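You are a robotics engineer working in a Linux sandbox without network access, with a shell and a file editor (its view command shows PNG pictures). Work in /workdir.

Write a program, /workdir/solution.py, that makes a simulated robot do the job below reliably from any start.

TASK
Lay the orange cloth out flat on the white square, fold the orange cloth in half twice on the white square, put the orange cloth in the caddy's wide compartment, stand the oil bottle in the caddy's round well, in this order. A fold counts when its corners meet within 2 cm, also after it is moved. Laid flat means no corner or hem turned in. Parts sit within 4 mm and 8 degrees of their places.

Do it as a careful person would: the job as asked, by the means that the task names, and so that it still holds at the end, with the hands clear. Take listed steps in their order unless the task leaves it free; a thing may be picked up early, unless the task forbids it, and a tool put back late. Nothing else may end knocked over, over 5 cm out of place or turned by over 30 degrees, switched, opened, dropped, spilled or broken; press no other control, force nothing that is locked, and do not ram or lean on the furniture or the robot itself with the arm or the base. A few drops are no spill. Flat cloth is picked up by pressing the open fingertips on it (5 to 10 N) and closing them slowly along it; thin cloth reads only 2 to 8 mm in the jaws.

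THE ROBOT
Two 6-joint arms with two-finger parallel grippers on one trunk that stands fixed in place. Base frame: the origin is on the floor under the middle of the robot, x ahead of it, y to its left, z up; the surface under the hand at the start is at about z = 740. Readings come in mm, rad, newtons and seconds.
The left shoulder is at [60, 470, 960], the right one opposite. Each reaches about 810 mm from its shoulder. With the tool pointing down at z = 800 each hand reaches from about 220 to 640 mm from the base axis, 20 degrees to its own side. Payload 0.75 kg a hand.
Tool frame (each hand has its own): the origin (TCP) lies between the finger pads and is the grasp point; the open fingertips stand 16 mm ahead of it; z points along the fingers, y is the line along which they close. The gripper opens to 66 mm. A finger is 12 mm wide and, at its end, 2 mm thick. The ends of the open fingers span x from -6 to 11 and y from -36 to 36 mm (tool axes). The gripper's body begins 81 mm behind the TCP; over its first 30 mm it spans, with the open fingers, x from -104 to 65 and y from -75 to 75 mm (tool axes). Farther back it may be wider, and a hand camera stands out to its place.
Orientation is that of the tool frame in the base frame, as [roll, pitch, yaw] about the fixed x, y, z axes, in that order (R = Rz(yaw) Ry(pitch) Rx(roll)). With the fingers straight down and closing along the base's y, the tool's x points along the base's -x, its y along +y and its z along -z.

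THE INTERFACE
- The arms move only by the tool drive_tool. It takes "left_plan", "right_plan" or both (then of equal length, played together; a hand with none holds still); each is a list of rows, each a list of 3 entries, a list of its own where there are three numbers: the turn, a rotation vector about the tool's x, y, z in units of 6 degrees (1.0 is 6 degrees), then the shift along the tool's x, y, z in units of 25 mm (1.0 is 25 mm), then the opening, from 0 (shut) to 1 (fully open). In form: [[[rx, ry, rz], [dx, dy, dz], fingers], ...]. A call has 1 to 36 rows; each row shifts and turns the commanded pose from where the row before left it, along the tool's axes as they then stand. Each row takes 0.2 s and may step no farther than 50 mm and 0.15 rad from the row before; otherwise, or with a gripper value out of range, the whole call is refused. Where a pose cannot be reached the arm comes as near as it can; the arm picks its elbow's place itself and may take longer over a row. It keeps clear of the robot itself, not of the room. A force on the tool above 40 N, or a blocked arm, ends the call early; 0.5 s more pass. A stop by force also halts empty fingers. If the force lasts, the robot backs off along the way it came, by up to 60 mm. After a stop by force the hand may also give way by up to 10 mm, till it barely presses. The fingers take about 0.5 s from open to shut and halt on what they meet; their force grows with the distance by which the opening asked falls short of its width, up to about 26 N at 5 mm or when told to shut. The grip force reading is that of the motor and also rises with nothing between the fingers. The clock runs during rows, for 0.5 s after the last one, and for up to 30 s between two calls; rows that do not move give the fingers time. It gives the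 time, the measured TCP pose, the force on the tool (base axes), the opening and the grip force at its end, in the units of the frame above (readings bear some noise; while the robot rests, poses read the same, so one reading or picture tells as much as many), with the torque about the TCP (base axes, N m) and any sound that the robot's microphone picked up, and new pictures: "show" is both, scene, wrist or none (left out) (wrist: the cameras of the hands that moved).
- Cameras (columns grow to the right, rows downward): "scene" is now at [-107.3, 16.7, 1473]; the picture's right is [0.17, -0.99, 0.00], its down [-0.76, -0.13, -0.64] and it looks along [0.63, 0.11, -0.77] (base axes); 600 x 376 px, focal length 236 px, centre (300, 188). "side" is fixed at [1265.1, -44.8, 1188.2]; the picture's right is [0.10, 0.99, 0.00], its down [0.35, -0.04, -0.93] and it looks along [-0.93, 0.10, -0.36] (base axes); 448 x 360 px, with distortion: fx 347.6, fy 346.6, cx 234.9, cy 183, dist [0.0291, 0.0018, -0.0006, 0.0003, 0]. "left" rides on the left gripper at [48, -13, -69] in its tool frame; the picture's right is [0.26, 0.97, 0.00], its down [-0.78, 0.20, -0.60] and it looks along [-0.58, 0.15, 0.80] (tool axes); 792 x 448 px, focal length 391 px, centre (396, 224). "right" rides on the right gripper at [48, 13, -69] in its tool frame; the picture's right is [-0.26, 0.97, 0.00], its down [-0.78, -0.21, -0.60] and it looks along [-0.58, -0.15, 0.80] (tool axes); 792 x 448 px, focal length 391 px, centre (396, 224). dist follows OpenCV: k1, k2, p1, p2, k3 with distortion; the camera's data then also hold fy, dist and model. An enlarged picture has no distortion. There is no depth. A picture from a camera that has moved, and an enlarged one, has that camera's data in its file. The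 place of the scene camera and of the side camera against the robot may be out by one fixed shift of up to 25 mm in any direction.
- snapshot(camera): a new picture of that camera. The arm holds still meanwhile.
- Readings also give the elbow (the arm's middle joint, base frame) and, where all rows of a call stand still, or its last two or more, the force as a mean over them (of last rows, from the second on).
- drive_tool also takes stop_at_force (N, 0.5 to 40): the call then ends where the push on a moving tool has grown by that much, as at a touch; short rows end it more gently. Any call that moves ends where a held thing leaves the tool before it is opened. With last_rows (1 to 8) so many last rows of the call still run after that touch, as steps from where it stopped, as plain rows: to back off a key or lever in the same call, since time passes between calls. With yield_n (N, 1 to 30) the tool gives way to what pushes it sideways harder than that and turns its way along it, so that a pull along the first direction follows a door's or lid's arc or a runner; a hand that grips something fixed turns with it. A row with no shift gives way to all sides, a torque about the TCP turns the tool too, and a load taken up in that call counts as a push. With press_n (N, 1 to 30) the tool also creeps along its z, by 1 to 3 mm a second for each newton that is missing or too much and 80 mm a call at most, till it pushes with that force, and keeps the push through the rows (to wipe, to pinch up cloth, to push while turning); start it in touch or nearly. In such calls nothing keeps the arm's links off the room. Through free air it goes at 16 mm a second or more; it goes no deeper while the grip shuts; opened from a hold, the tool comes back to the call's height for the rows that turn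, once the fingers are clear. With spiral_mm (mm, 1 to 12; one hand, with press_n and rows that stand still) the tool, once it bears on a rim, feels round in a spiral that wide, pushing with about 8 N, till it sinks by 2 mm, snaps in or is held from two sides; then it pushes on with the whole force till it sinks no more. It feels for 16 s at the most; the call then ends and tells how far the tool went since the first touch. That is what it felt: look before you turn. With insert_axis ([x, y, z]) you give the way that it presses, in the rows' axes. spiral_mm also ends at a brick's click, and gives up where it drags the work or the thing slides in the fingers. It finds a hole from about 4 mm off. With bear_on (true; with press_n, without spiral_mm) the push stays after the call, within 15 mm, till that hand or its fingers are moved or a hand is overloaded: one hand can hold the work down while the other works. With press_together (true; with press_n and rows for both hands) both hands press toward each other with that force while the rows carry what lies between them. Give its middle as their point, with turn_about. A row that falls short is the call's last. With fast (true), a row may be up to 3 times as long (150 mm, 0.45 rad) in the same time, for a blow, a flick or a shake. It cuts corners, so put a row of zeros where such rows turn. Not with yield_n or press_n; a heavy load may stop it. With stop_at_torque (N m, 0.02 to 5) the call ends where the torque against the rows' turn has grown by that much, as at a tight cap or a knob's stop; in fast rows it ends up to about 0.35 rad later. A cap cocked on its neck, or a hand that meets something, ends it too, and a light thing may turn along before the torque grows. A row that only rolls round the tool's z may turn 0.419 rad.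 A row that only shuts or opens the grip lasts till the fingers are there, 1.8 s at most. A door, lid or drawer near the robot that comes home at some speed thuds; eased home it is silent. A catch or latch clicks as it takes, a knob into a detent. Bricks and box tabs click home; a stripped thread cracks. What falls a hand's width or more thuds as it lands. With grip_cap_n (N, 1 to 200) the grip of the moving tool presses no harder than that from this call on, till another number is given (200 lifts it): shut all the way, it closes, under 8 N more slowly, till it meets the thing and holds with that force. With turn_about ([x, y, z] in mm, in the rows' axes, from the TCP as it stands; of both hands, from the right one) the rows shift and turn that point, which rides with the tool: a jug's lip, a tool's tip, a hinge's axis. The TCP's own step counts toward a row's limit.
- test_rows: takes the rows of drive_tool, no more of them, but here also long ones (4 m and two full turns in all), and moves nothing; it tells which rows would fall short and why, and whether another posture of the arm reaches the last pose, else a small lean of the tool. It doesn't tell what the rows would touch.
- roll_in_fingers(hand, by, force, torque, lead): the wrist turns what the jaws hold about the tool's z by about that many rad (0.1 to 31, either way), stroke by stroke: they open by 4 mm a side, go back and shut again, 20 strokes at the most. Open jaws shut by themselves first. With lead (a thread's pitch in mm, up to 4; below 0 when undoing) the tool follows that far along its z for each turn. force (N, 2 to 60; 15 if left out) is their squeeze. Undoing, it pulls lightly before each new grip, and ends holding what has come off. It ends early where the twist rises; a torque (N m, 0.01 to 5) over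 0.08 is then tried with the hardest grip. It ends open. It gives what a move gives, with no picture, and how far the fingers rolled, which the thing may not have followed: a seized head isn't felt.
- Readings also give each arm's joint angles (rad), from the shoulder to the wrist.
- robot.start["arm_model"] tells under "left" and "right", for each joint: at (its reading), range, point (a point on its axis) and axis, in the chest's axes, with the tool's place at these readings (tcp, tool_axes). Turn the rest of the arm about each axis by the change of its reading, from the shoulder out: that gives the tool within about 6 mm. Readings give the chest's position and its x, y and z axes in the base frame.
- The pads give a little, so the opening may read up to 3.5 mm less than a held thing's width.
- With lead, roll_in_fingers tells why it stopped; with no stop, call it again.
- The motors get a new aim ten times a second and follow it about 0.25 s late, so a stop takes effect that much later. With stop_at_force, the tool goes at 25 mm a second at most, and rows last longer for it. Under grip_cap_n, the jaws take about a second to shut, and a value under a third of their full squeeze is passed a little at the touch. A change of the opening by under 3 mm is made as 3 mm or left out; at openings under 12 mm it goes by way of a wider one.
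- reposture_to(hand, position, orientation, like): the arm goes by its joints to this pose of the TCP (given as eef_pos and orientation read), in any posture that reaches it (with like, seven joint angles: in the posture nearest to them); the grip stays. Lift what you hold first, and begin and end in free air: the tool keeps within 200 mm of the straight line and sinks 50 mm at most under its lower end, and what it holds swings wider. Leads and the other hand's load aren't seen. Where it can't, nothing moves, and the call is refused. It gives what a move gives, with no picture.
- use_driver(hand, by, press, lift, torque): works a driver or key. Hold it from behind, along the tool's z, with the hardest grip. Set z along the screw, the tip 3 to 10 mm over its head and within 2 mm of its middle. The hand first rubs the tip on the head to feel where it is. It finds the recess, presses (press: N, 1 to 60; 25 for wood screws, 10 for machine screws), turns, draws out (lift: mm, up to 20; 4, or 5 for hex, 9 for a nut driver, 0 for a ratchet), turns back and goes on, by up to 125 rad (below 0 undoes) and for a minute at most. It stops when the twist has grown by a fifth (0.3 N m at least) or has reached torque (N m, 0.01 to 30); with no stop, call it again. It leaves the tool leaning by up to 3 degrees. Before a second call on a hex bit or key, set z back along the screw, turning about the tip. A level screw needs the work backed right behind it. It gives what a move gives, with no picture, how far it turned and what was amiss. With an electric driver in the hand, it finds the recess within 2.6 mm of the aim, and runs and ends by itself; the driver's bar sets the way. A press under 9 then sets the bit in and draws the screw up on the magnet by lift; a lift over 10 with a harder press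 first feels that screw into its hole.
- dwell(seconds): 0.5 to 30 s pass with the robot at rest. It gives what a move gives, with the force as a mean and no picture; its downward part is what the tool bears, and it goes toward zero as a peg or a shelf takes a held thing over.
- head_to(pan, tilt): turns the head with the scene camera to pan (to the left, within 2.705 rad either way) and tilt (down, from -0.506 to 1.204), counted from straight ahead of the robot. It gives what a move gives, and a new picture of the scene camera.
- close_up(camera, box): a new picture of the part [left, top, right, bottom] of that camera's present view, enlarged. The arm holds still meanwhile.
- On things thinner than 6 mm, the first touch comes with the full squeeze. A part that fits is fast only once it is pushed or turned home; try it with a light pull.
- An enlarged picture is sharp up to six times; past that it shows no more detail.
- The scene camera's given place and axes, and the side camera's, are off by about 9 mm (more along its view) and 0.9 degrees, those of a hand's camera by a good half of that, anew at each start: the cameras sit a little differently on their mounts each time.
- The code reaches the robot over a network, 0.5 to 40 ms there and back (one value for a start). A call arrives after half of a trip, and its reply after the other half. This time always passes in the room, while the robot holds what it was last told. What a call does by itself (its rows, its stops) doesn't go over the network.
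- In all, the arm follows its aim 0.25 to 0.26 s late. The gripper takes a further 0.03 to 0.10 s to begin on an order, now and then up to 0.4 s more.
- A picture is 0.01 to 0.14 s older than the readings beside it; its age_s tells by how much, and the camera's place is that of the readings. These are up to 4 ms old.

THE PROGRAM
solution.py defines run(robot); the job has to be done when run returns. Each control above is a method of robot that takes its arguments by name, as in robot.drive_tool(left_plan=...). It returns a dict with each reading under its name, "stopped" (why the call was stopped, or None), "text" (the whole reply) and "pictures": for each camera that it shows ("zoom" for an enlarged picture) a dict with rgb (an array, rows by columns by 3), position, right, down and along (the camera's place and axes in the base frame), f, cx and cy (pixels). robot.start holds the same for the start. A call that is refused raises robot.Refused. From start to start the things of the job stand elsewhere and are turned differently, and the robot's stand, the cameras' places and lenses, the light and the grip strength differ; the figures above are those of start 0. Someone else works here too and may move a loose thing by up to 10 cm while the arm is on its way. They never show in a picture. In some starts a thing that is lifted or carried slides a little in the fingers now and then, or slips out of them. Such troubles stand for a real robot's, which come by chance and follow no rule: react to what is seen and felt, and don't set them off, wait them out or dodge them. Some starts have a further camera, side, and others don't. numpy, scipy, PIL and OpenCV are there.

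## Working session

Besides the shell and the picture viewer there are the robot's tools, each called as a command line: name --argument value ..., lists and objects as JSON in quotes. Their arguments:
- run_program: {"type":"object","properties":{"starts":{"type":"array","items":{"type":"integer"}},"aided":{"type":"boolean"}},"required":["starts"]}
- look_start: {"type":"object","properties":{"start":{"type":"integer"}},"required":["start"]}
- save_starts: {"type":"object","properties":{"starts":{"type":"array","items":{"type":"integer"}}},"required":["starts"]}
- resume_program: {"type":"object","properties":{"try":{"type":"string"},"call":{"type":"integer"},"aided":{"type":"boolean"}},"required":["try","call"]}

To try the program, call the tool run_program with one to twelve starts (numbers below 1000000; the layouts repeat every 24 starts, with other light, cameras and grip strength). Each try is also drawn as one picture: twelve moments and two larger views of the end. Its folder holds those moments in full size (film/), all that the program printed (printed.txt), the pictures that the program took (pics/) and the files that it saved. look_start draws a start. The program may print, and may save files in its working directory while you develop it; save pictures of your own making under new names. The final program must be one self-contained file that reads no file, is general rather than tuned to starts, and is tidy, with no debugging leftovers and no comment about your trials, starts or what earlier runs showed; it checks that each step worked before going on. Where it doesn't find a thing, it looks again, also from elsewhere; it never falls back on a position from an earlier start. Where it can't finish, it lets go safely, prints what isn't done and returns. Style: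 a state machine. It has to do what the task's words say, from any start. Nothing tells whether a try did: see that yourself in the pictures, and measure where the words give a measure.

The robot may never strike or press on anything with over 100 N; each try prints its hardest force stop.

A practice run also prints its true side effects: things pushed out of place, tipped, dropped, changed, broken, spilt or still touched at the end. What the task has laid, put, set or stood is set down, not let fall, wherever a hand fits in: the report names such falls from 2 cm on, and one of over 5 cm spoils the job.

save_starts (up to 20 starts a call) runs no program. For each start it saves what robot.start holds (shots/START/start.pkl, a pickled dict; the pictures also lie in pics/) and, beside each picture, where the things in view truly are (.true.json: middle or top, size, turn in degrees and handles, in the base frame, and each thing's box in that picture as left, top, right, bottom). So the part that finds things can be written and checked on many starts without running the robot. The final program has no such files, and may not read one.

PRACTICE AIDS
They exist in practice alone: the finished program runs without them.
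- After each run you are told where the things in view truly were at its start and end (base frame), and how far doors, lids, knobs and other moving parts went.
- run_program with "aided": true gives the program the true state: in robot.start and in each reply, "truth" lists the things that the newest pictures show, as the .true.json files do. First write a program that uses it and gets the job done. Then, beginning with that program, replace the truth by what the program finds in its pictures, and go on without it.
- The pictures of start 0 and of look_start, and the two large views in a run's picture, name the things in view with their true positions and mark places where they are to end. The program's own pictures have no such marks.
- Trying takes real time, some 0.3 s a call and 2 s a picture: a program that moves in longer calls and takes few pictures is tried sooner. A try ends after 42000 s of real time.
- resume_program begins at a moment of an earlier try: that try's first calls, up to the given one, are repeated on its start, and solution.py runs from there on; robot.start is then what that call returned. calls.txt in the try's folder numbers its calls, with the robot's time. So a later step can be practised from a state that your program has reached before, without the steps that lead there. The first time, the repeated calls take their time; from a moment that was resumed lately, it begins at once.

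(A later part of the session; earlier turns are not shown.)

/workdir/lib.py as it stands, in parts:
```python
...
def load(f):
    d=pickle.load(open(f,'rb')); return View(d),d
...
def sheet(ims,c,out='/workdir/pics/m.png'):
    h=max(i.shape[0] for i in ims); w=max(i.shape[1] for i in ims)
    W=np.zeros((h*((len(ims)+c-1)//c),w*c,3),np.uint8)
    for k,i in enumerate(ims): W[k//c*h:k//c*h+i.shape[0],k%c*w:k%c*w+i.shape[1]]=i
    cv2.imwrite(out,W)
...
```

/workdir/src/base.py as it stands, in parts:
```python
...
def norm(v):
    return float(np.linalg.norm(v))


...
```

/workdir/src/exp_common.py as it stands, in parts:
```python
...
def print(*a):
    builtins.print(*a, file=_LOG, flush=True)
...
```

```bash
cd /workdir && grep -n 'take_spine\|REL\|scoop<' runs/066_start87/log.txt | cut -c1-170 | tail -70; cat lib.py
```

```text
134:REL check_half {'Tr': [0, 3, 10], 'Tl': [3, 295, 0], 'Bl': [-2, 297, 0]} max 297
147:REL check_quarter {'Tr': [0, 0, 8], 'Tl': [-3, -11, 9], 'Bl': [-3, -4, 15]} max 15
153:## take_spine 218.4 call 143
154:LOOK 24 caddy_take_spine None [[472, -106, 750], [475, -95, 749], [475, -95, 741], [472, -99, 756]] (0.26, 758.0) real 1346
156:  scoop<take_spine         t=222.7 | l [405.3  48.2 768.3] lag[-0.6  1.6  1.1] F[-7  6  5] w45.2
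158:  scoop<take_spine         t=225.3 | l [405.2  15.7 756.7] lag[-0.9  1.2  0.3] F[-7  7  4] w45.2
159:  scoop<take_spine         t=226.2 | l [405.4  11.5 766.8] lag[-0.8  1.8 -1.6] F[ 0  0 -7] w45.2
160:  scoop<take_spine         t=228.2 | l [405.1  -2.1 780.1] lag[-1.2  2.1 -2. ] F[ 0  0 -7] w5.3
169:REL check_stowed {'Tr': [-1, 2, 8], 'Tl': [-4, -6, 10], 'Bl': [-6, 0, 16]} max 17
174:REL check_stowed {'Tr': [-1, 2, 8], 'Tl': [-4, -6, 10], 'Bl': [-6, 0, 16]} max 17
321:REL check_half {'Tr': [1, -3, 9], 'Tl': [-3, 305, 11], 'Bl': [-10, 307, 8]} max 310
334:REL check_quarter {'Tr': [2, -2, 8], 'Tl': [-4, -5, 7], 'Bl': [0, 3, 6]} max 9
340:## take_spine 475.5 call 299
341:LOOK 53 caddy_take_spine None [[461, -116, 748], [465, -108, 747], [465, -111, 741], [467, -113, 749]] (0.26, 757.0) real 2793
343:  scoop<take_spine         t=479.8 | l [397.3  46.7 767.2] lag[-2.2  3.5 -0.1] F[-6  6  6] w45.9
345:  scoop<take_spine         t=482.8 | l [398.1  14.5 756.9] lag[-2.2  3.3  0.3] F[-7  7  6] w45.9
346:  scoop<take_spine         t=483.7 | l [396.6   9.2 767.5] lag[-3.8  2.8 -1.1] F[ 0  1 -6] w45.9
347:  scoop<take_spine         t=485.7 | l [396.9  -4.7 780.2] lag[-3.8  2.8 -2.1] F[ 2 -1 -6] w0.0
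348:  slip_off<take_spine      t=487.4 | l [399.   22.7 837.4] lag[-1.1  3.   0.9] F[ 7 -9 -7] w30.4
353:REL check_quarter {'Tr': [2, -2, 7], 'Tl': [-4, -5, 7], 'Bl': [0, 3, 6]} max 9
354:## take_spine 490.9 call 309
355:LOOK 55 caddy_take_spine None [[461, -116, 748], [465, -108, 747], [465, -111, 741], [467, -113, 748]] (0.26, 756.0) real 2846
357:  scoop<take_spine         t=495.3 | l [396.   46.8 768.4] lag[-4.2  3.3  1.1] F[-6  7  5] w46.6
359:  scoop<take_spine         t=498.0 | l [399.   11.7 757. ] lag[-2.2  2.2  0. ] F[-7  7  5] w46.6
360:  scoop<take_spine         t=498.9 | l [398.7   7.7 767.8] lag[-2.6  3.  -1.2] F[-1  0 -6] w46.6
361:  scoop<take_spine         t=500.8 | l [398.3  -5.8 781.6] lag[-3.4  3.4 -1.1] F[ 0  0 -6] w0.0
362:  slip_off<take_spine      t=502.6 | l [399.7  19.7 838.3] lag[-1.3  1.6  1.3] F[ 9 -8 -7] w30.4
367:REL check_quarter {'Tr': [2, -2, 7], 'Tl': [-4, -5, 7], 'Bl': [0, 3, 6]} max 9
368:## take_spine 506.1 call 319
369:LOOK 57 caddy_take_spine None [[461, -116, 748], [465, -108, 747], [465, -111, 741], [467, -113, 748]] (0.26, 756.0) real 2887
371:  scoop<take_spine         t=510.5 | l [397.9  45.8 768.7] lag[-2.3  1.8  1.5] F[-6  7  4] w46.4
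373:  scoop<take_spine         t=513.1 | l [398.4  17.5 757.5] lag[-2.8  3.5  0.8] F[-7  7  5] w46.4
374:  scoop<take_spine         t=514.1 | l [398.5  12.1 767.7] lag[-2.8  2.9 -1.1] F[-1  0 -7] w46.4
375:  scoop<take_spine         t=516.0 | l [399.7  -1.6 781.2] lag[-2.   3.1 -1.3] F[ 0  0 -7] w0.0
376:  slip_off<take_spine      t=517.7 | l [398.5  24.8 837.4] lag[-2.4  2.3  0.6] F[10 -8 -6] w30.4
381:REL check_quarter {'Tr': [2, -2, 8], 'Tl': [-4, -5, 7], 'Bl': [0, 3, 6]} max 9
382:## take_spine 521.3 call 329
383:LOOK 59 caddy_take_spine None [[461, -116, 748], [465, -108, 747], [465, -111, 741], [467, -113, 749]] (0.26, 756.0) real 2931
385:  scoop<take_spine         t=525.6 | l [396.7  46.6 769.7] lag[-3.6  2.5  2.4] F[-6  6  5] w44.4
387:  scoop<take_spine         t=528.8 | l [398.8  11.3 758. ] lag[-2.5  3.2  0.9] F[-6  6  5] w47.1
388:  scoop<take_spine         t=529.8 | l [398.2   6.6 768. ] lag[-3.3  3.3 -1.1] F[ 0 -1 -8] w47.1
389:  scoop<take_spine         t=531.7 | l [399.8  -7.6 781.6] lag[-2.1  3.1 -1.2] F[ 0  0 -7] w0.0
390:  slip_off<take_spine      t=533.4 | l [399.6  19.1 838.9] lag[-1.4  2.5  1.8] F[ 8 -8 -6] w30.4
395:REL check_quarter {'Tr': [2, -2, 8], 'Tl': [-4, -5, 7], 'Bl': [0, 3, 6]} max 9
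396:## take_spine 536.9 call 339
397:LOOK 61 caddy_take_spine None [[461, -116, 748], [465, -108, 747], [465, -111, 741], [467, -113, 749]] (0.26, 756.0) real 2990
399:  scoop<take_spine         t=541.4 | l [397.4  46.5 768.3] lag[-2.9  2.4  1. ] F[-6  6  5] w46.4
401:  scoop<take_spine         t=544.2 | l [399.1  13.9 757. ] lag[-2.   2.7  0.1] F[-7  8  5] w46.4
402:  scoop<take_spine         t=545.1 | l [398.4  10.4 765.2] lag[-2.9  3.3 -1.7] F[ 0  1 -7] w46.4
403:  scoop<take_spine         t=547.0 | l [398.3  -2.2 778.5] lag[-3.3  4.5 -2.1] F[-1  0 -7] w0.0
404:  slip_off<take_spine      t=548.8 | l [398.2  23.1 834.8] lag[-2.7  2.6 -0.1] F[ 9 -9 -6] w29.9
409:REL check_quarter {'Tr': [2, -2, 8], 'Tl': [-4, -5, 8], 'Bl': [0, 3, 6]} max 10
410:## take_spine 552.3 call 349
411:LOOK 63 caddy_take_spine None [[461, -116, 749], [465, -108, 747], [465, -111, 741], [467, -113, 749]] (0.26, 756.0) real 3045
413:  scoop<take_spine         t=556.8 | l [397.7  45.8 768.8] lag[-2.5  1.6  1.5] F[-6  6  5] w47.1
415:  scoop<take_spine         t=559.8 | l [398.8   8.5 758.2] lag[-2.4  2.3  0.9] F[-7  8  5] w47.1
416:  scoop<take_spine         t=560.8 | l [399.4   5.6 767.5] lag[-2.   3.4  0.2] F[-2  0 -7] w47.1
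417:  scoop<take_spine         t=562.7 | l [399.3  -8.5 780.3] lag[-2.4  3.2 -0.7] F[ 2 -1 -7] w0.0
418:  slip_off<take_spine      t=564.4 | l [400.3  18.1 835.6] lag[-0.7  2.6  0.3] F[ 8 -8 -6] w30.3
423:REL check_quarter {'Tr': [2, -2, 8], 'Tl': [-4, -5, 8], 'Bl': [1, 3, 6]} max 10
424:## take_spine 567.9 call 359
425:LOOK 65 caddy_take_spine None [[461, -116, 749], [466, -108, 747], [465, -111, 741], [467, -113, 749]] (0.26, 756.0) real 3089
427:  scoop<take_spine         t=572.3 | l [398.1  48.2 766.9] lag[-2.1  2.1  1.3] F[-6  6  5] w39.3
429:  scoop<take_spine         t=575.7 | l [397.1   9.1 756.6] lag[-4.2  3.1  1.4] F[-6  8  4] w41.8
430:  scoop<take_spine         t=576.4 | l [397.4   8.2 758.5] lag[-3.9  3.7 -0.8] F[ 0  0 -6] w41.8
431:  scoop<take_spine         t=578.4 | l [397.7  -4.2 770.4] lag[-3.9  3.6 -1. ] F[-2  0 -8] w4.4
440:REL check_stowed {'Tr': [2, 14, 10], 'Tl': [-1, 16, 9], 'Bl': [3, 22, 8]} max 23
445:REL check_stowed {'Tr': [2, 14, 10], 'Tl': [-1, 16, 9], 'Bl': [3, 22, 8]} max 23
import pickle,glob,sys
exec(open('/workdir/src/base.py').read()+open('/workdir/src/vision.py').read()+open('/workdir/src/cloth.py').read()+open('/workdir/src/things.py').read())
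np.set_printoptions(precision=1,suppress=True,linewidth=200)
def load(f):
    d=pickle.load(open(f,'rb')); return View(d),d
def rect(v,c,size,z,k=2.0):
    g=np.stack(np.meshgrid(np.arange(size[0]/2,-size[0]/2,-1/k),np.arange(size[1]/2,-size[1]/2,-1/k),indexing='ij'),-1)+c
    p=v.project(raised(g,z)).astype(np.float32)
    return cv2.remap(v.rgb,p[...,0],p[...,1],cv2.INTER_LINEAR).astype(np.uint8)[...,::-1].copy()
def sheet(ims,c,out='/workdir/pics/m.png'):
    h=max(i.shape[0] for i in ims); w=max(i.shape[1] for i in ims)
    W=np.zeros((h*((len(ims)+c-1)//c),w*c,3),np.uint8)
    for k,i in enumerate(ims): W[k//c*h:k//c*h+i.shape[0],k%c*w:k%c*w+i.shape[1]]=i
    cv2.imwrite(out,W)
def tru(d,name):
    return next((t for t in d['truth'] or [] if name in t['name']),None)
```

```bash
cd /workdir && cat > an107.py <<'E'
from lib import *
ims=[]
for f in sys.argv[1:]:
    im=cv2.imread(glob.glob('runs/'+f+'*.jpg')[0]); s=min(500/im.shape[1],400/im.shape[0]); im=cv2.resize(im,None,fx=s,fy=s); cv2.putText(im,f,(4,14),0,.5,(0,0,0),1); ims.append(im)
sheet(ims,3)
E
python3 an107.py 066_start86/a19 066_start86/a22 066_start86/a25 066_start87/a51 066_start87/a54 066_start87/a66; grep -A4 'LOOK 51' runs/066_start87/log.txt | cut -c1-200
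```

```text
LOOK 51 check_quarter area 0.26 [[461, -116, 748], [465, -108, 747], [465, -111, 741], [467, -113, 749]] (0.26, 757.0) real 2776
   sheet sides [145.3 162.4 150.3 158.3] fill 1.002 gaps [1.1 2.4 1.7 3.1] cuts [1.6 4.9 3.9 2.8] wav [1.3 1.6 0.  1. ] yaw 0.01 mid [ -5.2 -47.1]
   SPREAD check_quarter [5, 6, 6, 8, 9, 9]
REL check_quarter {'Tr': [2, -2, 8], 'Tl': [-4, -5, 7], 'Bl': [0, 3, 6]} max 9
## check_corners 468.5 call 295
```

View /workdir/pics/m.png

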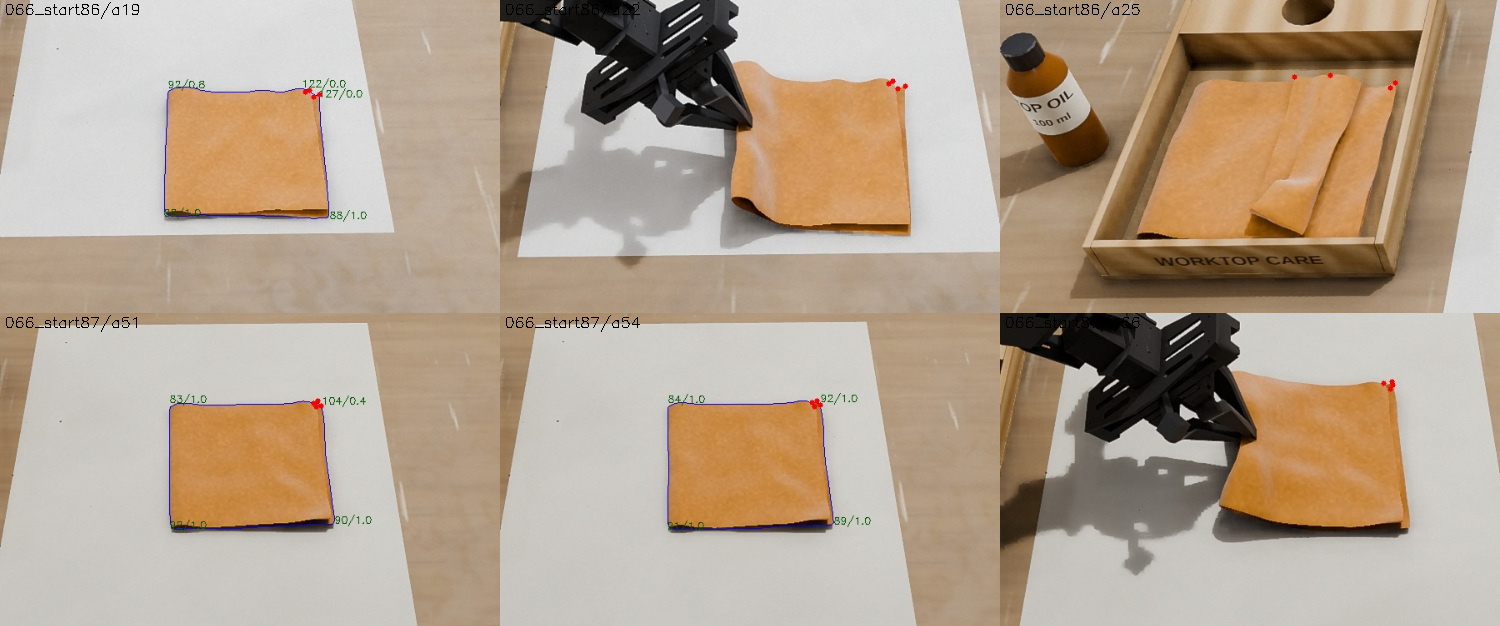

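```bash
cd /workdir && cat an96.py an100.py && sed -n '/^class Stack/,$p' src/cloth.py; for r in 061 062 063 064 065 066; do echo $r $(ls runs/${r}_start*/v*corner_w0.pkl 2>/dev/null | wc -l) $(ls runs/${r}_start*/v*caddy_w0.pkl 2>/dev/null | wc -l); done
```

```text
# collects all w0 views with truth, the scene quarter and the later caddy spread -> stacks.pkl
from lib import *
rows=[]
sp=lambda C:max(norm(a-b) for a in C for b in C)
for r in sys.argv[1:]:
  for D in sorted(glob.glob(f'runs/{r}_start*/')):
    fs=sorted(glob.glob(D+'v*.pkl'),key=lambda f:int(f[len(D)+1:].split('_')[0]))
    for i,f in enumerate(fs):
        if not f.endswith('corner_w0.pkl'): continue
        v,d=load(f); C=np.array(d['truth']['own_corners'])+np.r_[d['dS'],0]
        q=[g for g in fs[:i] if g.endswith('check_quarter.pkl')][-1]; qv=load(q)[0]; sh=Sheet(orange_outline(qv,d['square']))
        later=None
        for g in fs[i+1:]:
            if g.endswith('_stowed.pkl') and not 'check' in g: later=sp(np.array(load(g)[1]['truth']['own_corners'])); break
            if g.endswith(('survey.pkl','shake_out.pkl','take_tip.pkl','corner_w0.pkl')): break
        e=corner_spread(v,sh.corners[1],sh.yaw)
        rows.append(dict(name=D[5:8]+'/'+D[14:-1]+'/'+f[len(D)+1:].split('_')[0],f=f,q=q,C=C,corner=sh.corners[1],yaw=sh.yaw,true=sp(C),later=later,seen=e))
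pickle.dump(rows,open('stacks.pkl','wb'))
rows.sort(key=lambda r:r['seen'] or 0)
print(' '.join('%d:%d%s'%(r['seen'] or 0,r['true'],'/%d'%r['later'] if r['later'] else '') for r in rows))
# an100.py PATTERN RUNS: src/stack.py on caddy or square views
from lib import *

rows=[]; Q={r['f']:r for r in pickle.load(open('stacks.pkl','rb'))}
for r in sys.argv[2:]:
    for f in sorted(glob.glob(f'runs/{r}_start*/v*{sys.argv[1]}.pkl')):
        v,d=load(f); C=np.array(d['truth']['own_corners'])
        if 'caddy' in f: S=Stack(v,d['well']+turned(np.array([72-WELL_TO_COMPARTMENT,-66]),d['caddy_yaw']),d['caddy_yaw'],746); e=S.hem_spread()
        else: S=Stack(v,Q[f]['corner'],Q[f]['yaw'],740); e=S.corner_spread()
        i=np.ascontiguousarray(np.clip(S.rgb*200/np.percentile(S.rgb,90),0,255).astype(np.uint8)[...,::-1])
        for h in S.hems(np.abs(S.grid[...,0]-13)<15): i[tuple(((h+30)*4).round().astype(int).T)]=[0,255,0]
        im=cv2.resize(i[:,::-1],None,fx=.6,fy=.6,interpolation=cv2.INTER_AREA)
        s=max(norm(a-b) for a in C for b in C)
        cv2.putText(im,'%s/%s true %d seen %d'%(f[5:8],f[14:16],s,e),(2,14),0,.5,(255,0,0),1); rows.append((s,e,im))
rows.sort(key=lambda r:-r[1]); print(' '.join('%d:%d'%r[:2] for r in rows)); sheet([r[2] for r in rows][:21],7)
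class Stack:
    """The open corner of a folded cloth, seen from its open side, where each hem shows as a dark line."""

    HEIGHT = 7.0

    def __init__(self, view, corner, yaw, floor):
        self.grid = np.stack(np.meshgrid(np.arange(-30, 45, 0.25), np.arange(-30, 60, 0.25), indexing="ij"), -1)
        pixels = view.project(raised(corner + turned(self.grid * [-1, 1], yaw), floor + 4))
        self.rgb = np.stack([sample(channel, pixels) for channel in cv2.split(cv2.GaussianBlur(view.rgb, (0, 0), 1.2))], -1)
        self.in_view = view.inside(pixels)
        if floor == CADDY_FLOOR:
            aside = (view.on_plane(pixels, CADDY_TOP) - corner) @ heading(yaw + np.pi / 2)
            self.in_view &= aside + STOWED_CORNER[1] > -COMPARTMENT[1] / 2
        sight = raised(corner, floor) - view.position
        self.parallax = self.HEIGHT * norm(sight[:2]) / -sight[2]

    def hems(self, zone):
        light = ndimage.gaussian_filter(np.log(self.rgb.sum(-1) + 30), (2.0, 1.0))
        labels, _ = ndimage.label((ndimage.correlate1d(light, [-1, 0, 0, 0, 1], 1) > 0.17) & zone & self.in_view)
        lines = [self.grid[box][labels[box] == index] for index, box in enumerate(ndimage.find_objects(labels), 1)]
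        return [line for line in lines if np.ptp(line[:, 0]) > 7]

    def spread(self, points):
        """How far apart points of the picture lie in space, if the inner ones are on top."""
        return max((norm([a[0] - b[0], max(abs(a[1] - b[1]) - self.parallax, 0.0), self.HEIGHT])
                    for a in points for b in points), default=0.0)

    def corner_spread(self):
        """On white, the outermost corners come from the silhouette, the top one from the end of the innermost hem."""
        warm = warmth(self.rgb)
        white, orange = np.median(warm[:40, 40:]), np.median(warm[200:, 240:])
        cloth = ndimage.binary_opening(warm > white + 0.4 * (orange - white), iterations=2) & self.in_view
        labels, count = ndimage.label(ndimage.binary_closing(np.pad(cloth, 8, "edge"), iterations=6)[8:-8, 8:-8])
        if orange < white + 0.1 or not count:
            return self.hem_spread()
        cloth = labels == 1 + np.argmax(np.bincount(labels.ravel())[1:])
        points = [self.grid[cloth][np.argmin(self.grid[cloth] @ heading(angle))] for angle in (0.3, np.pi / 2 - 0.3)]
        ends = [hem[hem[:, 0] < hem[0, 0] + 3].max(0) - [3, 0] for hem in self.hems(cloth) if hem[0, 0] < points[0][0] + 25]
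        return self.spread(points + sorted(ends, key=lambda end: end[1])[-1:])

    def hem_spread(self):
        """Wood is too like the cloth for a silhouette; there the hems show a layer that has slid, or the cloth at the wall."""
        zone = (np.abs(self.grid[..., 0] - 13) < 15) & (self.grid[..., 1] < 42) & self.in_view
        hems = [np.median(hem[:, 1]) for hem in self.hems(zone)]
        wall = self.grid[zone][:, 1].min(initial=42.0)
        red = np.log((self.rgb[..., 0] + 6) / (self.rgb[..., 1] + 6))
        if hems and np.median(red[zone & (self.grid[..., 1] < wall + 8)]) > 0.9 * np.median(red[200:, 240:]):
            hems.append(wall)
        return self.spread([(0.0, hem) for hem in hems])
061 24 0
062 19 5
063 22 11
064 29 11
065 20 0
066 18 10
```

```bash
cd /workdir && sed -i 's/e=corner_spread(v,sh.corners\[1\],sh.yaw)/e=Stack(v,sh.corners[1],sh.yaw,740).corner_spread()/' an96.py && time python3 an96.py 061 062 063 064 065 066 && python3 an100.py caddy_w0 062 063 064 066
```

```text
7:25/7 7:13/9 7:13 7:22/24 7:7/8 7:17 8:9/10 8:7/8 8:10 8:14 8:9/23 8:30/10 8:11/13 9:7 9:11 9:6/7 9:11/7 9:20/18 9:18/27 9:12 10:13 10:19/18 10:10/9 10:9/10 10:12/11 10:10/10 10:14 10:10 11:14 11:13/10 11:14 11:14 11:11/7 11:10/8 11:14/13 11:14 11:16 11:22/6 11:13 11:11/8 11:20 11:14/10 11:20 11:14/16 12:8/9 12:13 12:7/5 12:20 12:12/16 12:20/15 12:12/11 12:9/9 13:14 13:18/18 13:9/9 13:14/79 14:13/14 14:13/15 14:12/19 14:25 14:12 15:17/14 15:11/9 15:13/10 15:14 15:19/15 15:14 15:12/12 15:19 15:17/14 15:61 15:18/13 15:13/12 16:19 16:16 16:11 16:18/26 16:17 17:14 17:18/82 17:16/13 18:14 18:14 18:15/17 18:13/22 19:27/20 19:14/15 19:62 20:61 20:17/12 20:61/16 20:22 20:23 20:18 20:19 21:23 21:22/21 22:15/12 22:26/28 22:24 22:17 22:19/18 22:15 22:19 23:21 23:36 23:17 24:18 25:21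 26:27 26:25 26:20 26:29 26:25 27:23 27:20 27:28 28:27 28:23 28:52 28:19 28:32 29:61/49 29:30 31:32 31:27 32:28/31 33:33 36:41 41:39 48:45 49:27/22
23:38 17:35 79:23 27:21 16:19 22:19 12:18 10:14 26:12 14:12 9:11 14:11 13:11 15:10 9:10 12:8 7:8 82:7 10:7 15:7 8:7 16:7 15:7 10:7 9:7 7:7 20:7 21:7 9:7 9:7 6:7 8:7 18:7 13:7 12:7 10:0 11:0
real	0m13.204s
user	0m10.887s
sys	0m2.085s
```

View /workdir/pics/m.png

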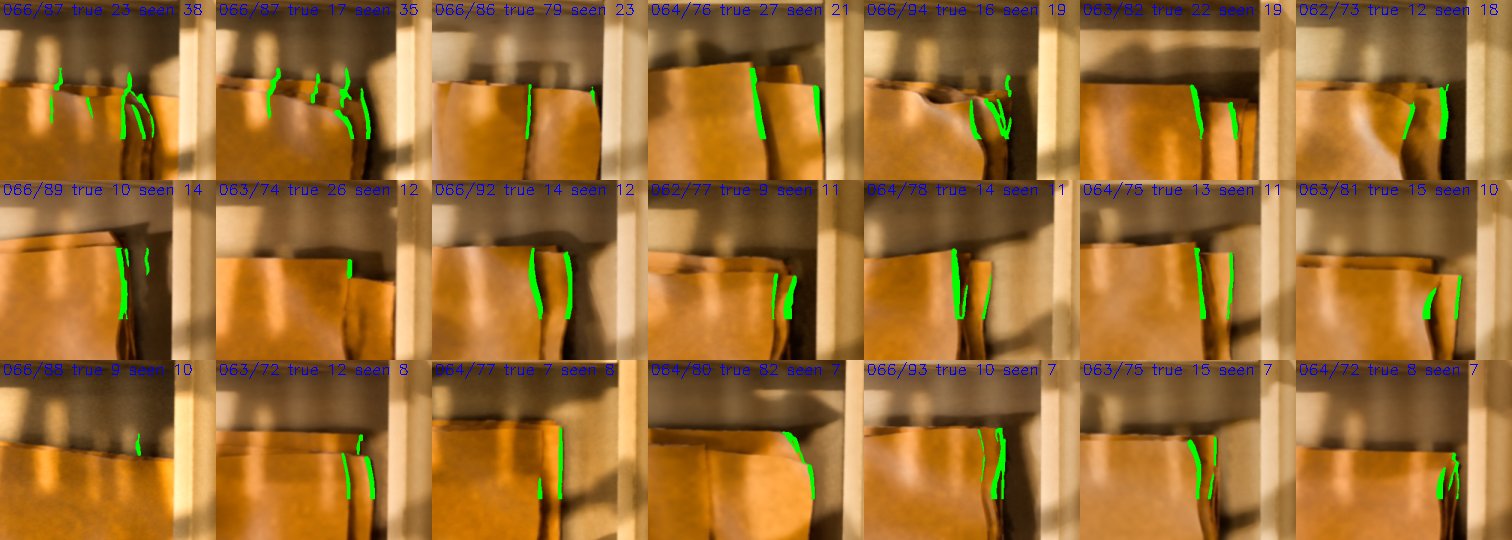

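```bash
cd /workdir && ls runs/064_start80/a*{quarter,hang,_stowed}.jpg | sort | tail -8 | tr '\n' ' '; python3 an90.py 061 062 063 064 066 | cut -c1-150
```

```text
runs/064_start80/a39_hang.jpg runs/064_start80/a41_hang.jpg runs/064_start80/a44_hang.jpg runs/064_start80/a47_check_quarter.jpg runs/064_start80/a50_hang.jpg runs/064_start80/a51_check_stowed.jpg runs/064_start80/a52_caddy_check_stowed.jpg runs/064_start80/a53_stowed.jpg 066/88 n3 top19 depth 16 rise 10 w 3.7>3.7 d0  -8 lift [7 7 7 6] end [-2 -4 -9] x [ 2  3 -1]
066/94 n1 top15 depth 15 rise  9 w 4.8>3.2 d0  -7 lift [4 5 5 4] end [ 0 -2 -6] x [ 1  1 -2]
066/91 n1 top16 depth 15 rise 10 w 3.5>3.4 d0  -5 lift [8 7 7 7] end [-1 -1 -5] x [ 0 -1 -5]
061/68 n1 top24 depth 13 rise  9 w 4.7>4.7 d0 -27 lift [10 10 10  9] end [-2  1 -4] x [2 1 0]
063/83 n2 top30 depth 20 rise  6 w 6.9>3.1 d0  -9 lift [5 5 5 5] end [-3  0 -4] x [-2  1  1]
064/72 n1 top21 depth 21 rise  8 w 6.1>3.8 d0   0 lift [-1 -1 -1 -1] end [-3 -5 -4] x [2 2 1]
063/72 n1 top22 depth 19 rise  9 w 5.1>5.1 d0 -13 lift [4 3 3 2] end [-2  2 -3] x [-1  0 -1]
063/77 n1 top20 depth 19 rise  9 w 3.9>3.9 d0  -1 lift [9 9 8 9] end [-2 -2 -3] x [-1  0 -2]
066/93 n1 top17 depth 19 rise  9 w 6.1>4.2 d0  -7 lift [9 8 9 8] end [ 0 -1 -3] x [ 1  0 -2]
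062/77 n1 top22 depth 21 rise  9 w 5.5>5.5 d0  -7 lift [2 2 2 1] end [ 1  2 -2] x [ 0  2 -1]
061/64 n1 top19 depth 12 rise  9 w 3.6>3.6 d0   0 lift [12 12 11 12] end [-1 -2 -1] x [2 3 2]
066/92 n3 top21 depth  9 rise  7 w 4.9>4.8 d0 -18 lift [14 13 14 13] end [-3  3 -1] x [-1 -1 -1]
061/61 n1 top16 depth 11 rise  9 w 3.7>3.4 d0  -3 lift [6 7 7 7] end [0 0 0] x [-1  1  0]
061/69 n1 top20 depth 12 rise  8 w 3.9>3.7 d0 -10 lift [11 11 11 11] end [-2  2  0] x [-1  1  1]
062/73 n2 top21 depth 22 rise  7 w 4.1>4.1 d0 -12 lift [ 9  9  9 10] end [-1  2  0] x [-1 -1 -5]
064/77 n2 top21 depth 15 rise  8 w 5.1>5.1 d0 -10 lift [12 12 13 12] end [-1  3  0] x [-2  0 -4]
064/78 n1 top24 depth 19 rise  7 w 9.4>3.6 d0   9 lift [9 9 9 8] end [ 0 -8  0] x [3 3 4]
063/76 n2 top21 depth 19 rise  7 w 4.8>4.6 d0  -5 lift [6 7 7 7] end [0 3 1] x [-2  0 -3]
066/89 n1 top22 depth 15 rise  9 w 4.1>4.1 d0   3 lift [ 9  9  9 10] end [ 2 -2  1] x [ 0  1 -1]
061/67 n1 top25 depth  7 rise  7 w 4.0>3.6 d0   4 lift [13 13 13 14] end [ 2 -2  2] x [ 2  0 -1]
063/81 n2 top21 depth 22 rise  6 w 4.5>4.2 d0  -9 lift [10 10 11 10] end [0 4 2] x [ 0  1 -3]
061/66 n3 top22 depth  9 rise  6 w 3.5>3.2 d0 -27 lift [13 13 13 13] end [3 5 3] x [2 3 2]
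063/75 n1 top22 depth 18 rise 10 w 4.1>4.1 d0  -8 lift [6 7 7 8] end [1 5 3] x [ 0 -3 -4]
061/65 n1 top23 depth 12 rise  9 w 4.9>4.7 d0  -7 lift [12 12 12 13] end [-2  1  4] x [-1  1  2]
064/74 n4 top20 depth 20 rise  3 w 4.3>4.2 d0  -9 lift [15 15 16 15] end [1 7 4] x [-1  1 -2]
062/75 n2 top19 depth 23 rise  7 w 4.3>4.3 d0  -3 lift [10  9 10  9] end [1 5 5] x [2 2 2]
064/79 n1 top16 depth 16 rise  6 w 6.1>4.2 d0  15 lift [4 4 4 5] end [ 1 -1  5] x [0 0 0]
064/81 n6 top18 depth 24 rise  0 w 2.9>2.9 d0  -4 lift [22 22 22 25] end [-1  5  5] x [ 0  0 -2]
062/79 n1 top18 depth 14 rise  9 w 5.4>5.1 d0   0 lift [10 10 10 10] end [-1  5  6] x [0 3 1]
064/83 n4 top20 depth 21 rise  2 w 7.3>7.0 d0 -10 lift [10 10 10 12] end [-1  3  7] x [-1  0  2]
063/74 n3 top22 depth 16 rise  9 w 4.7>4.5 d0 -15 lift [10 10 11 14] end [-2  5  9] x [-2 -1  3]
063/82 n4 top21 depth 22 rise  2 w 3.1>3.1 d0 -12 lift [ 7  7  7 11] end [2 7 9] x [0 3 4]
063/79 n1 top26 depth 21 rise 10 w 3.5>3.2 d0  26 lift [11 10 12 16] end [ 3  3 10] x [1 1 2]
064/73 n4 top17 depth 20 rise  1 w 4.3>4.3 d0  -7 lift [19 19 20 20] end [12 17 12] x [ 1  2 -1]
064/75 n1 top21 depth 23 rise  7 w11.0>8.6 d0   3 lift [6 6 6 7] end [ 3 11 13] x [1 4 1]
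063/78 n1 top15 depth 20 rise 11 w 5.4>5.0 d0  -4 lift [6 6 6 6] end [14 16 17] x [-15 -12 -14]
061/63 n1 top18 depth  8 rise  7 w 3.8>3.8 d0   1 lift [11 11 12 11] end [14 15 18] x [-15 -13 -13]
064/76 n1 top22 depth 22 rise 11 w 8.4>8.6 d0  -9 lift [ 1  1  1 13] end [-3  2 19] x [-1 -2  5]
066/87 n7 top16 depth 25 rise  1 w 4.4>4.2 d0  -8 lift [16 17 19 19] end [16 21 19] x [0 3 2]
063/73 n1 top18 depth 20 rise  9 w 3.4>3.2 d0  -1 lift [-2 -1 -1 -2] end [18 20 20] x [-11  -9 -12]
062/83 n4 top22 depth 25 rise  5 w 3.4>3.3 d0  -4 lift [-1  1  0 -1] end [38 40 38] x [-45 -44 -46]
061/62 n1 top20 depth 10 rise  8 w 3.8>3.8 d0  -8 lift [ 5  7 11 12] end [34 48 48] x [-23 -24 -25]
066/86 n1 top17 depth 16 rise 10 w 5.7>5.1 d0   4 lift [8 8 8 8] end [ 2 38 71] x [ 1  0 -1]
064/80 n1 top18 depth 22 rise  6 w 6.3>3.3 d0  -2 lift [3 3 3 6] end [ 3  5 85] x [2 1 4]
```

```bash
cd /workdir && python3 an107.py 064_start80/a47 064_start80/a50 064_start80/a53 $(cd runs; ls 056_start26/a*_stowed.jpg | grep -v check | sed 's/_stowed.jpg//') $(cd runs; ls 064_start76/a*_stowed.jpg | grep -v check | sed 's/_stowed.jpg//') 066_start86/a25; grep -A12 '## take_spine' runs/064_start80/log.txt | cut -c1-150
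```

```text
## take_spine 463.6 call 289
LOOK 49 caddy_take_spine None [[466, -122, 749], [460, -124, 749], [472, -113, 750], [471, -110, 746]] (0.26, 758.0) real 3082
   well [104.  329.4] yaw 0.00 covered 0
  scoop<take_spine         t=468.0 | l [400.1  36.7 766.4] lag[-1.8 -0.8 -0.9] F[-6  6  4] w47.4
  press_on<scoop           t=469.1 | l [400.   36.4 755.9] lag[-1.8  0.9 -1.3] F[-5  5 16] w46.6
  scoop<take_spine         t=470.7 | l [399.6   0.6 756.7] lag[-1.7  0.1  0.2] F[-7  6  5] w47.4
  scoop<take_spine         t=471.6 | l [400.4  -2.2 763.5] lag[-0.8  1.4 -2.9] F[ 1 -1 -7] w47.4
  scoop<take_spine         t=473.6 | l [399.7 -16.2 778.5] lag[-1.3  1.3 -1.6] F[ 0 -1 -7] w6.3
## stow_cloth 473.6 call 295
  stow_cloth<<module>      t=474.5 | l [401.9  13.3 776.8] lag[ 0.4  0.8 -1.2] F[ 8 -9 -8] w6.3
LOOK 50 hang None [[465, -116, 750], [459, -121, 750], [471, -110, 751], [470, -107, 747]] (0.24, 788.0) real 3124
   hand->corners {'left': [147, 149, 145, 142]}
  put_down<stow_cloth      t=480.7 | l [376.5 393.4 773.5] lag[-2.9 -0.9 -0.5] F[ 8 -1 -5] w3.3
```

View /workdir/pics/m.png

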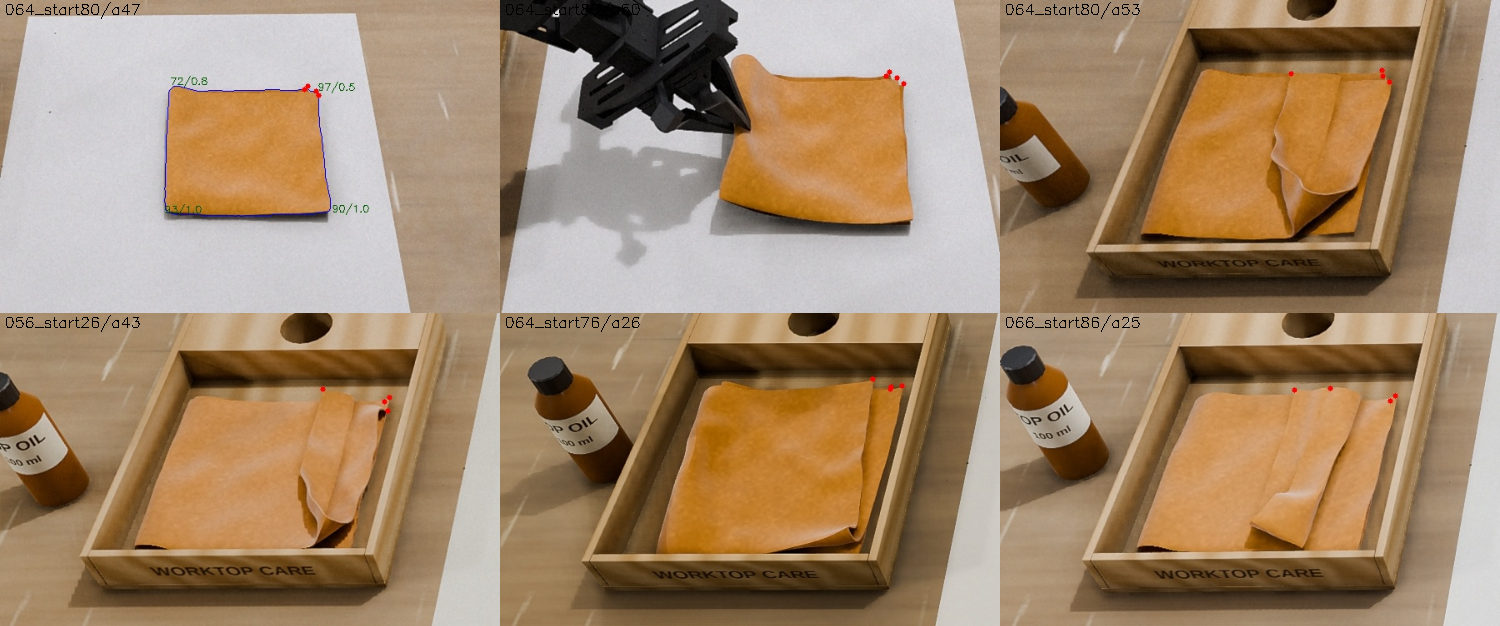

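```bash
cd /workdir && for r in 045_start43 050_start24 056_start26 057_start47 058_start48 060_start60 064_start80; do echo $r; f=$(ls runs/${r%%_*}_start*/solution.py | head -1); grep -A16 'def stow_cloth' $f | grep -n 'path = \|gone, height\|for gone\|put_down' | cut -c1-220; done; ls sur; sed -n 1,60p sur/sim.py 2>/dev/null | cut -c1-200
```

```text
045_start43
10:        path = ((-175, 75, SCOOP_LEAN), (-40, 75, 0.6), (20, 62, 0.3), (62, 34, 0.08))
11:        self.handler.put_down({"left": [(raised(middle + gone * way, TABLE + height), leant(attitude(self.caddy_yaw), -way, lean))
12:                                        for gone, height, lean in path]}, 110)
050_start24
10:        path = ((-175, 75, SCOOP_LEAN), (-40, 75, 0.6), (20, 62, 0.3), (62, 34, 0.08))
11:        self.handler.put_down({"left": [(raised(middle + gone * way, TABLE + height), leant(attitude(self.caddy_yaw), -way, lean))
12:                                        for gone, height, lean in path]}, 110)
056_start26
10:        path = ((-175, 75, SCOOP_LEAN), (-40, 75, 0.6), (20, 62, 0.3), (62, 34, 0.08))
11:        self.handler.put_down({"left": [(raised(middle + gone * way, TABLE + height), leant(attitude(self.caddy_yaw), -way, lean))
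12:                                        for gone, height, lean in path]}, 110)
057_start47
10:        path = ((-175, 75, SCOOP_LEAN), (-70, 66, 0.7), (-20, 44, 0.4), (20, 34, 0.1), (62, 34, 0.08))
11:        self.handler.put_down({"left": [(raised(middle + gone * way, TABLE + height), leant(attitude(self.caddy_yaw), -way, lean))
12:                                        for gone, height, lean in path]}, 85)
058_start48
10:        path = ((-175, 75, SCOOP_LEAN), (-70, 66, 0.7), (-20, 44, 0.4), (20, 34, 0.1), (62, 34, 0.08))
11:        self.handler.put_down({"left": [(raised(middle + gone * way, TABLE + height), leant(attitude(self.caddy_yaw), -way, lean))
12:                                        for gone, height, lean in path]}, 85)
060_start60
10:        path = ((-175, 75, SCOOP_LEAN), (-70, 66, 0.7), (-20, 44, 0.4), (20, 34, 0.1), (62, 34, 0.08))
11:        self.handler.put_down({"left": [(raised(middle + gone * way, TABLE + height), leant(attitude(self.caddy_yaw), -way, lean))
12:                                        for gone, height, lean in path]}, 85)
064_start80
10:        path = ((-175, 75, SCOOP_LEAN), (-70, 66, 0.7), (-20, 44, 0.4), (20, 34, 0.1), (55, 34, 0.08))
11:        self.handler.put_down({"left": [(raised(middle + gone * way, TABLE + height), leant(attitude(self.caddy_yaw), -way, lean))
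12:                                        for gone, height, lean in path]}, 85)
a.py
b.py
f1.py
f1a.txt
mock.py
out0
out1
out2
out3
out4
out5
rec.py
sur.py
t0.py
t1.py
```

```bash
cd /workdir && cat > sur/chain.py <<'E'
import numpy as np, itertools, sys
def simulate(paths, P):
    n=41; h=3.5; r=2.5; dt=1.5e-4
    cs=list(itertools.product(range(len(paths)),P)); K=len(cs)
    B=np.array([9810*p[0]**3 for _,p in cs])[:,None]; mu=np.array([p[1] for _,p in cs])[:,None]; damp=np.array([p[2] for _,p in cs])[:,None,None]
    T=np.arange(0,4.4,dt); H=[]
    for path,sp in paths:
        a=np.array(path,float); d=np.r_[0,np.cumsum(np.hypot(*np.diff(a[:,:2],axis=0).T)/np.broadcast_to(sp,len(a)-1))]+0.1
        k=np.ones(1500)/1500; H.append(np.stack([np.convolve(np.pad(np.interp(T,d,a[:,j]),(1499,0),'edge'),k,'valid') for j in range(3)],-1))
    H=np.stack(H,1); idx=np.array([i for i,_ in cs])
    X=np.zeros((K,n,2))
    for k in range(K):
        p=H[0,idx[k],:2].copy()
        for i in range(n):
            X[k,i]=p; p=p+(np.array([-.6,-.8]) if p[1]>r+h else np.array([-1,0]))*h
    V=np.zeros_like(X); top=np.full(K,-9.); w=np.ones(n); w[:2]=0; film=[]
    for s in range(len(T)):
        E=X[:,1:]-X[:,:-1]; th=np.arctan2(E[:,:-1,0]*E[:,1:,1]-E[:,:-1,1]*E[:,1:,0],(E[:,:-1]*E[:,1:]).sum(-1))
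        if s==0: th0=th
        M=B*(th+0.004*(th-th0)/dt*.1)/h; th0=th; N=np.stack([-E[...,1],E[...,0]],-1)/h**2
        tq=np.zeros((K,n-1)); tq[:,:-1]+=M; tq[:,1:]-=M; f=tq[...,None]*N; F=np.zeros_like(X); F[:,1:]+=f; F[:,:-1]-=f
        V+=dt*(F/h-damp*V); V[...,1]-=9810*dt; Y=X+dt*V
        g=H[s,idx]; Y[:,0]=g[:,:2]; Y[:,1]=g[:,:2]+h*np.stack([-np.sin(g[:,2]),-np.cos(g[:,2])],-1)
        for o in (1,0):
            a,b=Y[:,o:n-1:2],Y[:,o+1::2]; wa,wb=w[o:n-1:2],w[o+1::2]; e=b-a; L=np.linalg.norm(e,axis=-1,keepdims=True); c=e*(1-h/L)/np.maximum(wa+wb,1)[:,None]; a+=c*wa[:,None]; b-=c*wb[:,None]
        for kind in (0,1):
            if kind==0: pen=np.where(Y[...,0]>-98,6,0)+r-Y[...,1]; nn=np.broadcast_to([0,1.],Y.shape)
            else:
                q=Y-np.stack([np.clip(Y[...,0],-100,-97),np.minimum(Y[...,1],38)],-1); L=np.linalg.norm(q,axis=-1); pen=r+2-L; nn=q/(L[...,None]+1e-9)
            pen=np.maximum(pen,0)*w; Y+=pen[...,None]*nn; d=Y-X; t=d-(d*nn).sum(-1,keepdims=True)*nn; Y-=t*np.minimum(1,mu*pen/(np.linalg.norm(t,axis=-1)+1e-12))[...,None]
        V=(Y-X)/dt; X=Y
        e=X[:,-1]-X[:,-7]; top=np.maximum(top,np.where(X[:,-7,0]>-110,np.arctan2(e[:,1],-e[:,0]),-9))
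        if s%400==0: film.append(X.copy())
    return np.degrees(top).reshape(len(paths),len(P)),np.array(film),idx
if __name__=='__main__':
    P=list(itertools.product((10,16,22),(.3,.6),(1.5,8)))
    paths={'old':([(-150,75,.75),(-40,75,.6),(20,62,.3),(62,34,.08)],110),
     'now':([(-150,73,.75),(-70,66,.7),(-20,44,.4),(20,34,.1),(55,34,.08)],85),
     'low':([(-150,73,.75),(-80,60,.7),(-45,22,.7),(20,22,.4),(55,22,.08)],85),
     'h75':([(-150,75,.75),(10,75,.7),(35,60,.4),(55,34,.08)],85),
     'h90':([(-150,80,.75),(-70,90,.75),(0,90,.7),(35,62,.4),(55,34,.08)],85),
     'h105':([(-150,80,.75),(-70,105,.75),(-15,105,.7),(30,65,.4),(55,34,.08)],85),
     'h120':([(-150,90,.75),(-80,120,.75),(-30,120,.7),(25,65,.4),(55,34,.08)],85),
     'fast':([(-150,73,.75),(-70,66,.7),(-20,55,.6),(55,40,.3)],240),
     'h75fast':([(-150,75,.75),(10,75,.7),(35,60,.4),(55,34,.08)],200)}
    top,film,idx=simulate(list(paths.values()),P); print(P)
    for k,t in zip(paths,top): print('%8s'%k,t.astype(int))
    np.save('/tmp/film.npy',film)
E
time python3 sur/chain.py && python3 - <<'E'
import numpy as np,cv2
F=np.load('/tmp/film.npy'); ims=[]
for p in range(9):
    im=np.full((270,500,3),255,np.uint8); t=lambda X:np.stack([(X[...,0]+170)*2,260-2*X[...,1]],-1).astype(np.int32)
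    cv2.polylines(im,[t(np.array([[-170,0],[-102,0],[-102,40],[-95,40],[-95,6],[80,6]]))],False,(0,0,0))
    for k,X in enumerate(F[:,p*12+4]):
        if X[0,0]>-45: cv2.polylines(im,[t(X)],False,(255-k*3,k*37%200,k*3),1)
    ims.append(im)
cv2.imwrite('pics/m.png',np.vstack([np.hstack(ims[i:i+3]) for i in (0,3,6)]))
E
```

```text
[(10, 0.3, 1.5), (10, 0.3, 8), (10, 0.6, 1.5), (10, 0.6, 8), (16, 0.3, 1.5), (16, 0.3, 8), (16, 0.6, 1.5), (16, 0.6, 8), (22, 0.3, 1.5), (22, 0.3, 8), (22, 0.6, 1.5), (22, 0.6, 8)]
     old [179  86 179  73  94  59  78  56  62  52  61  48]
     now [179 179 179 179 179 151 179 141 161 120 144 110]
     low [179 179 179 179 179 163 179 145 153  96 125  92]
     h75 [179  72 180  58  72  55  69  47  63  46  46  46]
     h90 [117  62  67  54  56  46  55  43  45  43  42  39]
    h105 [71 60 60 53 47 48 46 42 41 42 38 40]
    h120 [74 63 59 56 52 50 46 44 44 43 40 42]
    fast [180 180 179 120 179  87 141  60 119  56  93  64]
 h75fast [179  68  72  51  83  44  49  36  39  39  47  39]
real	0m39.027s
user	0m38.072s
sys	0m0.027s
```

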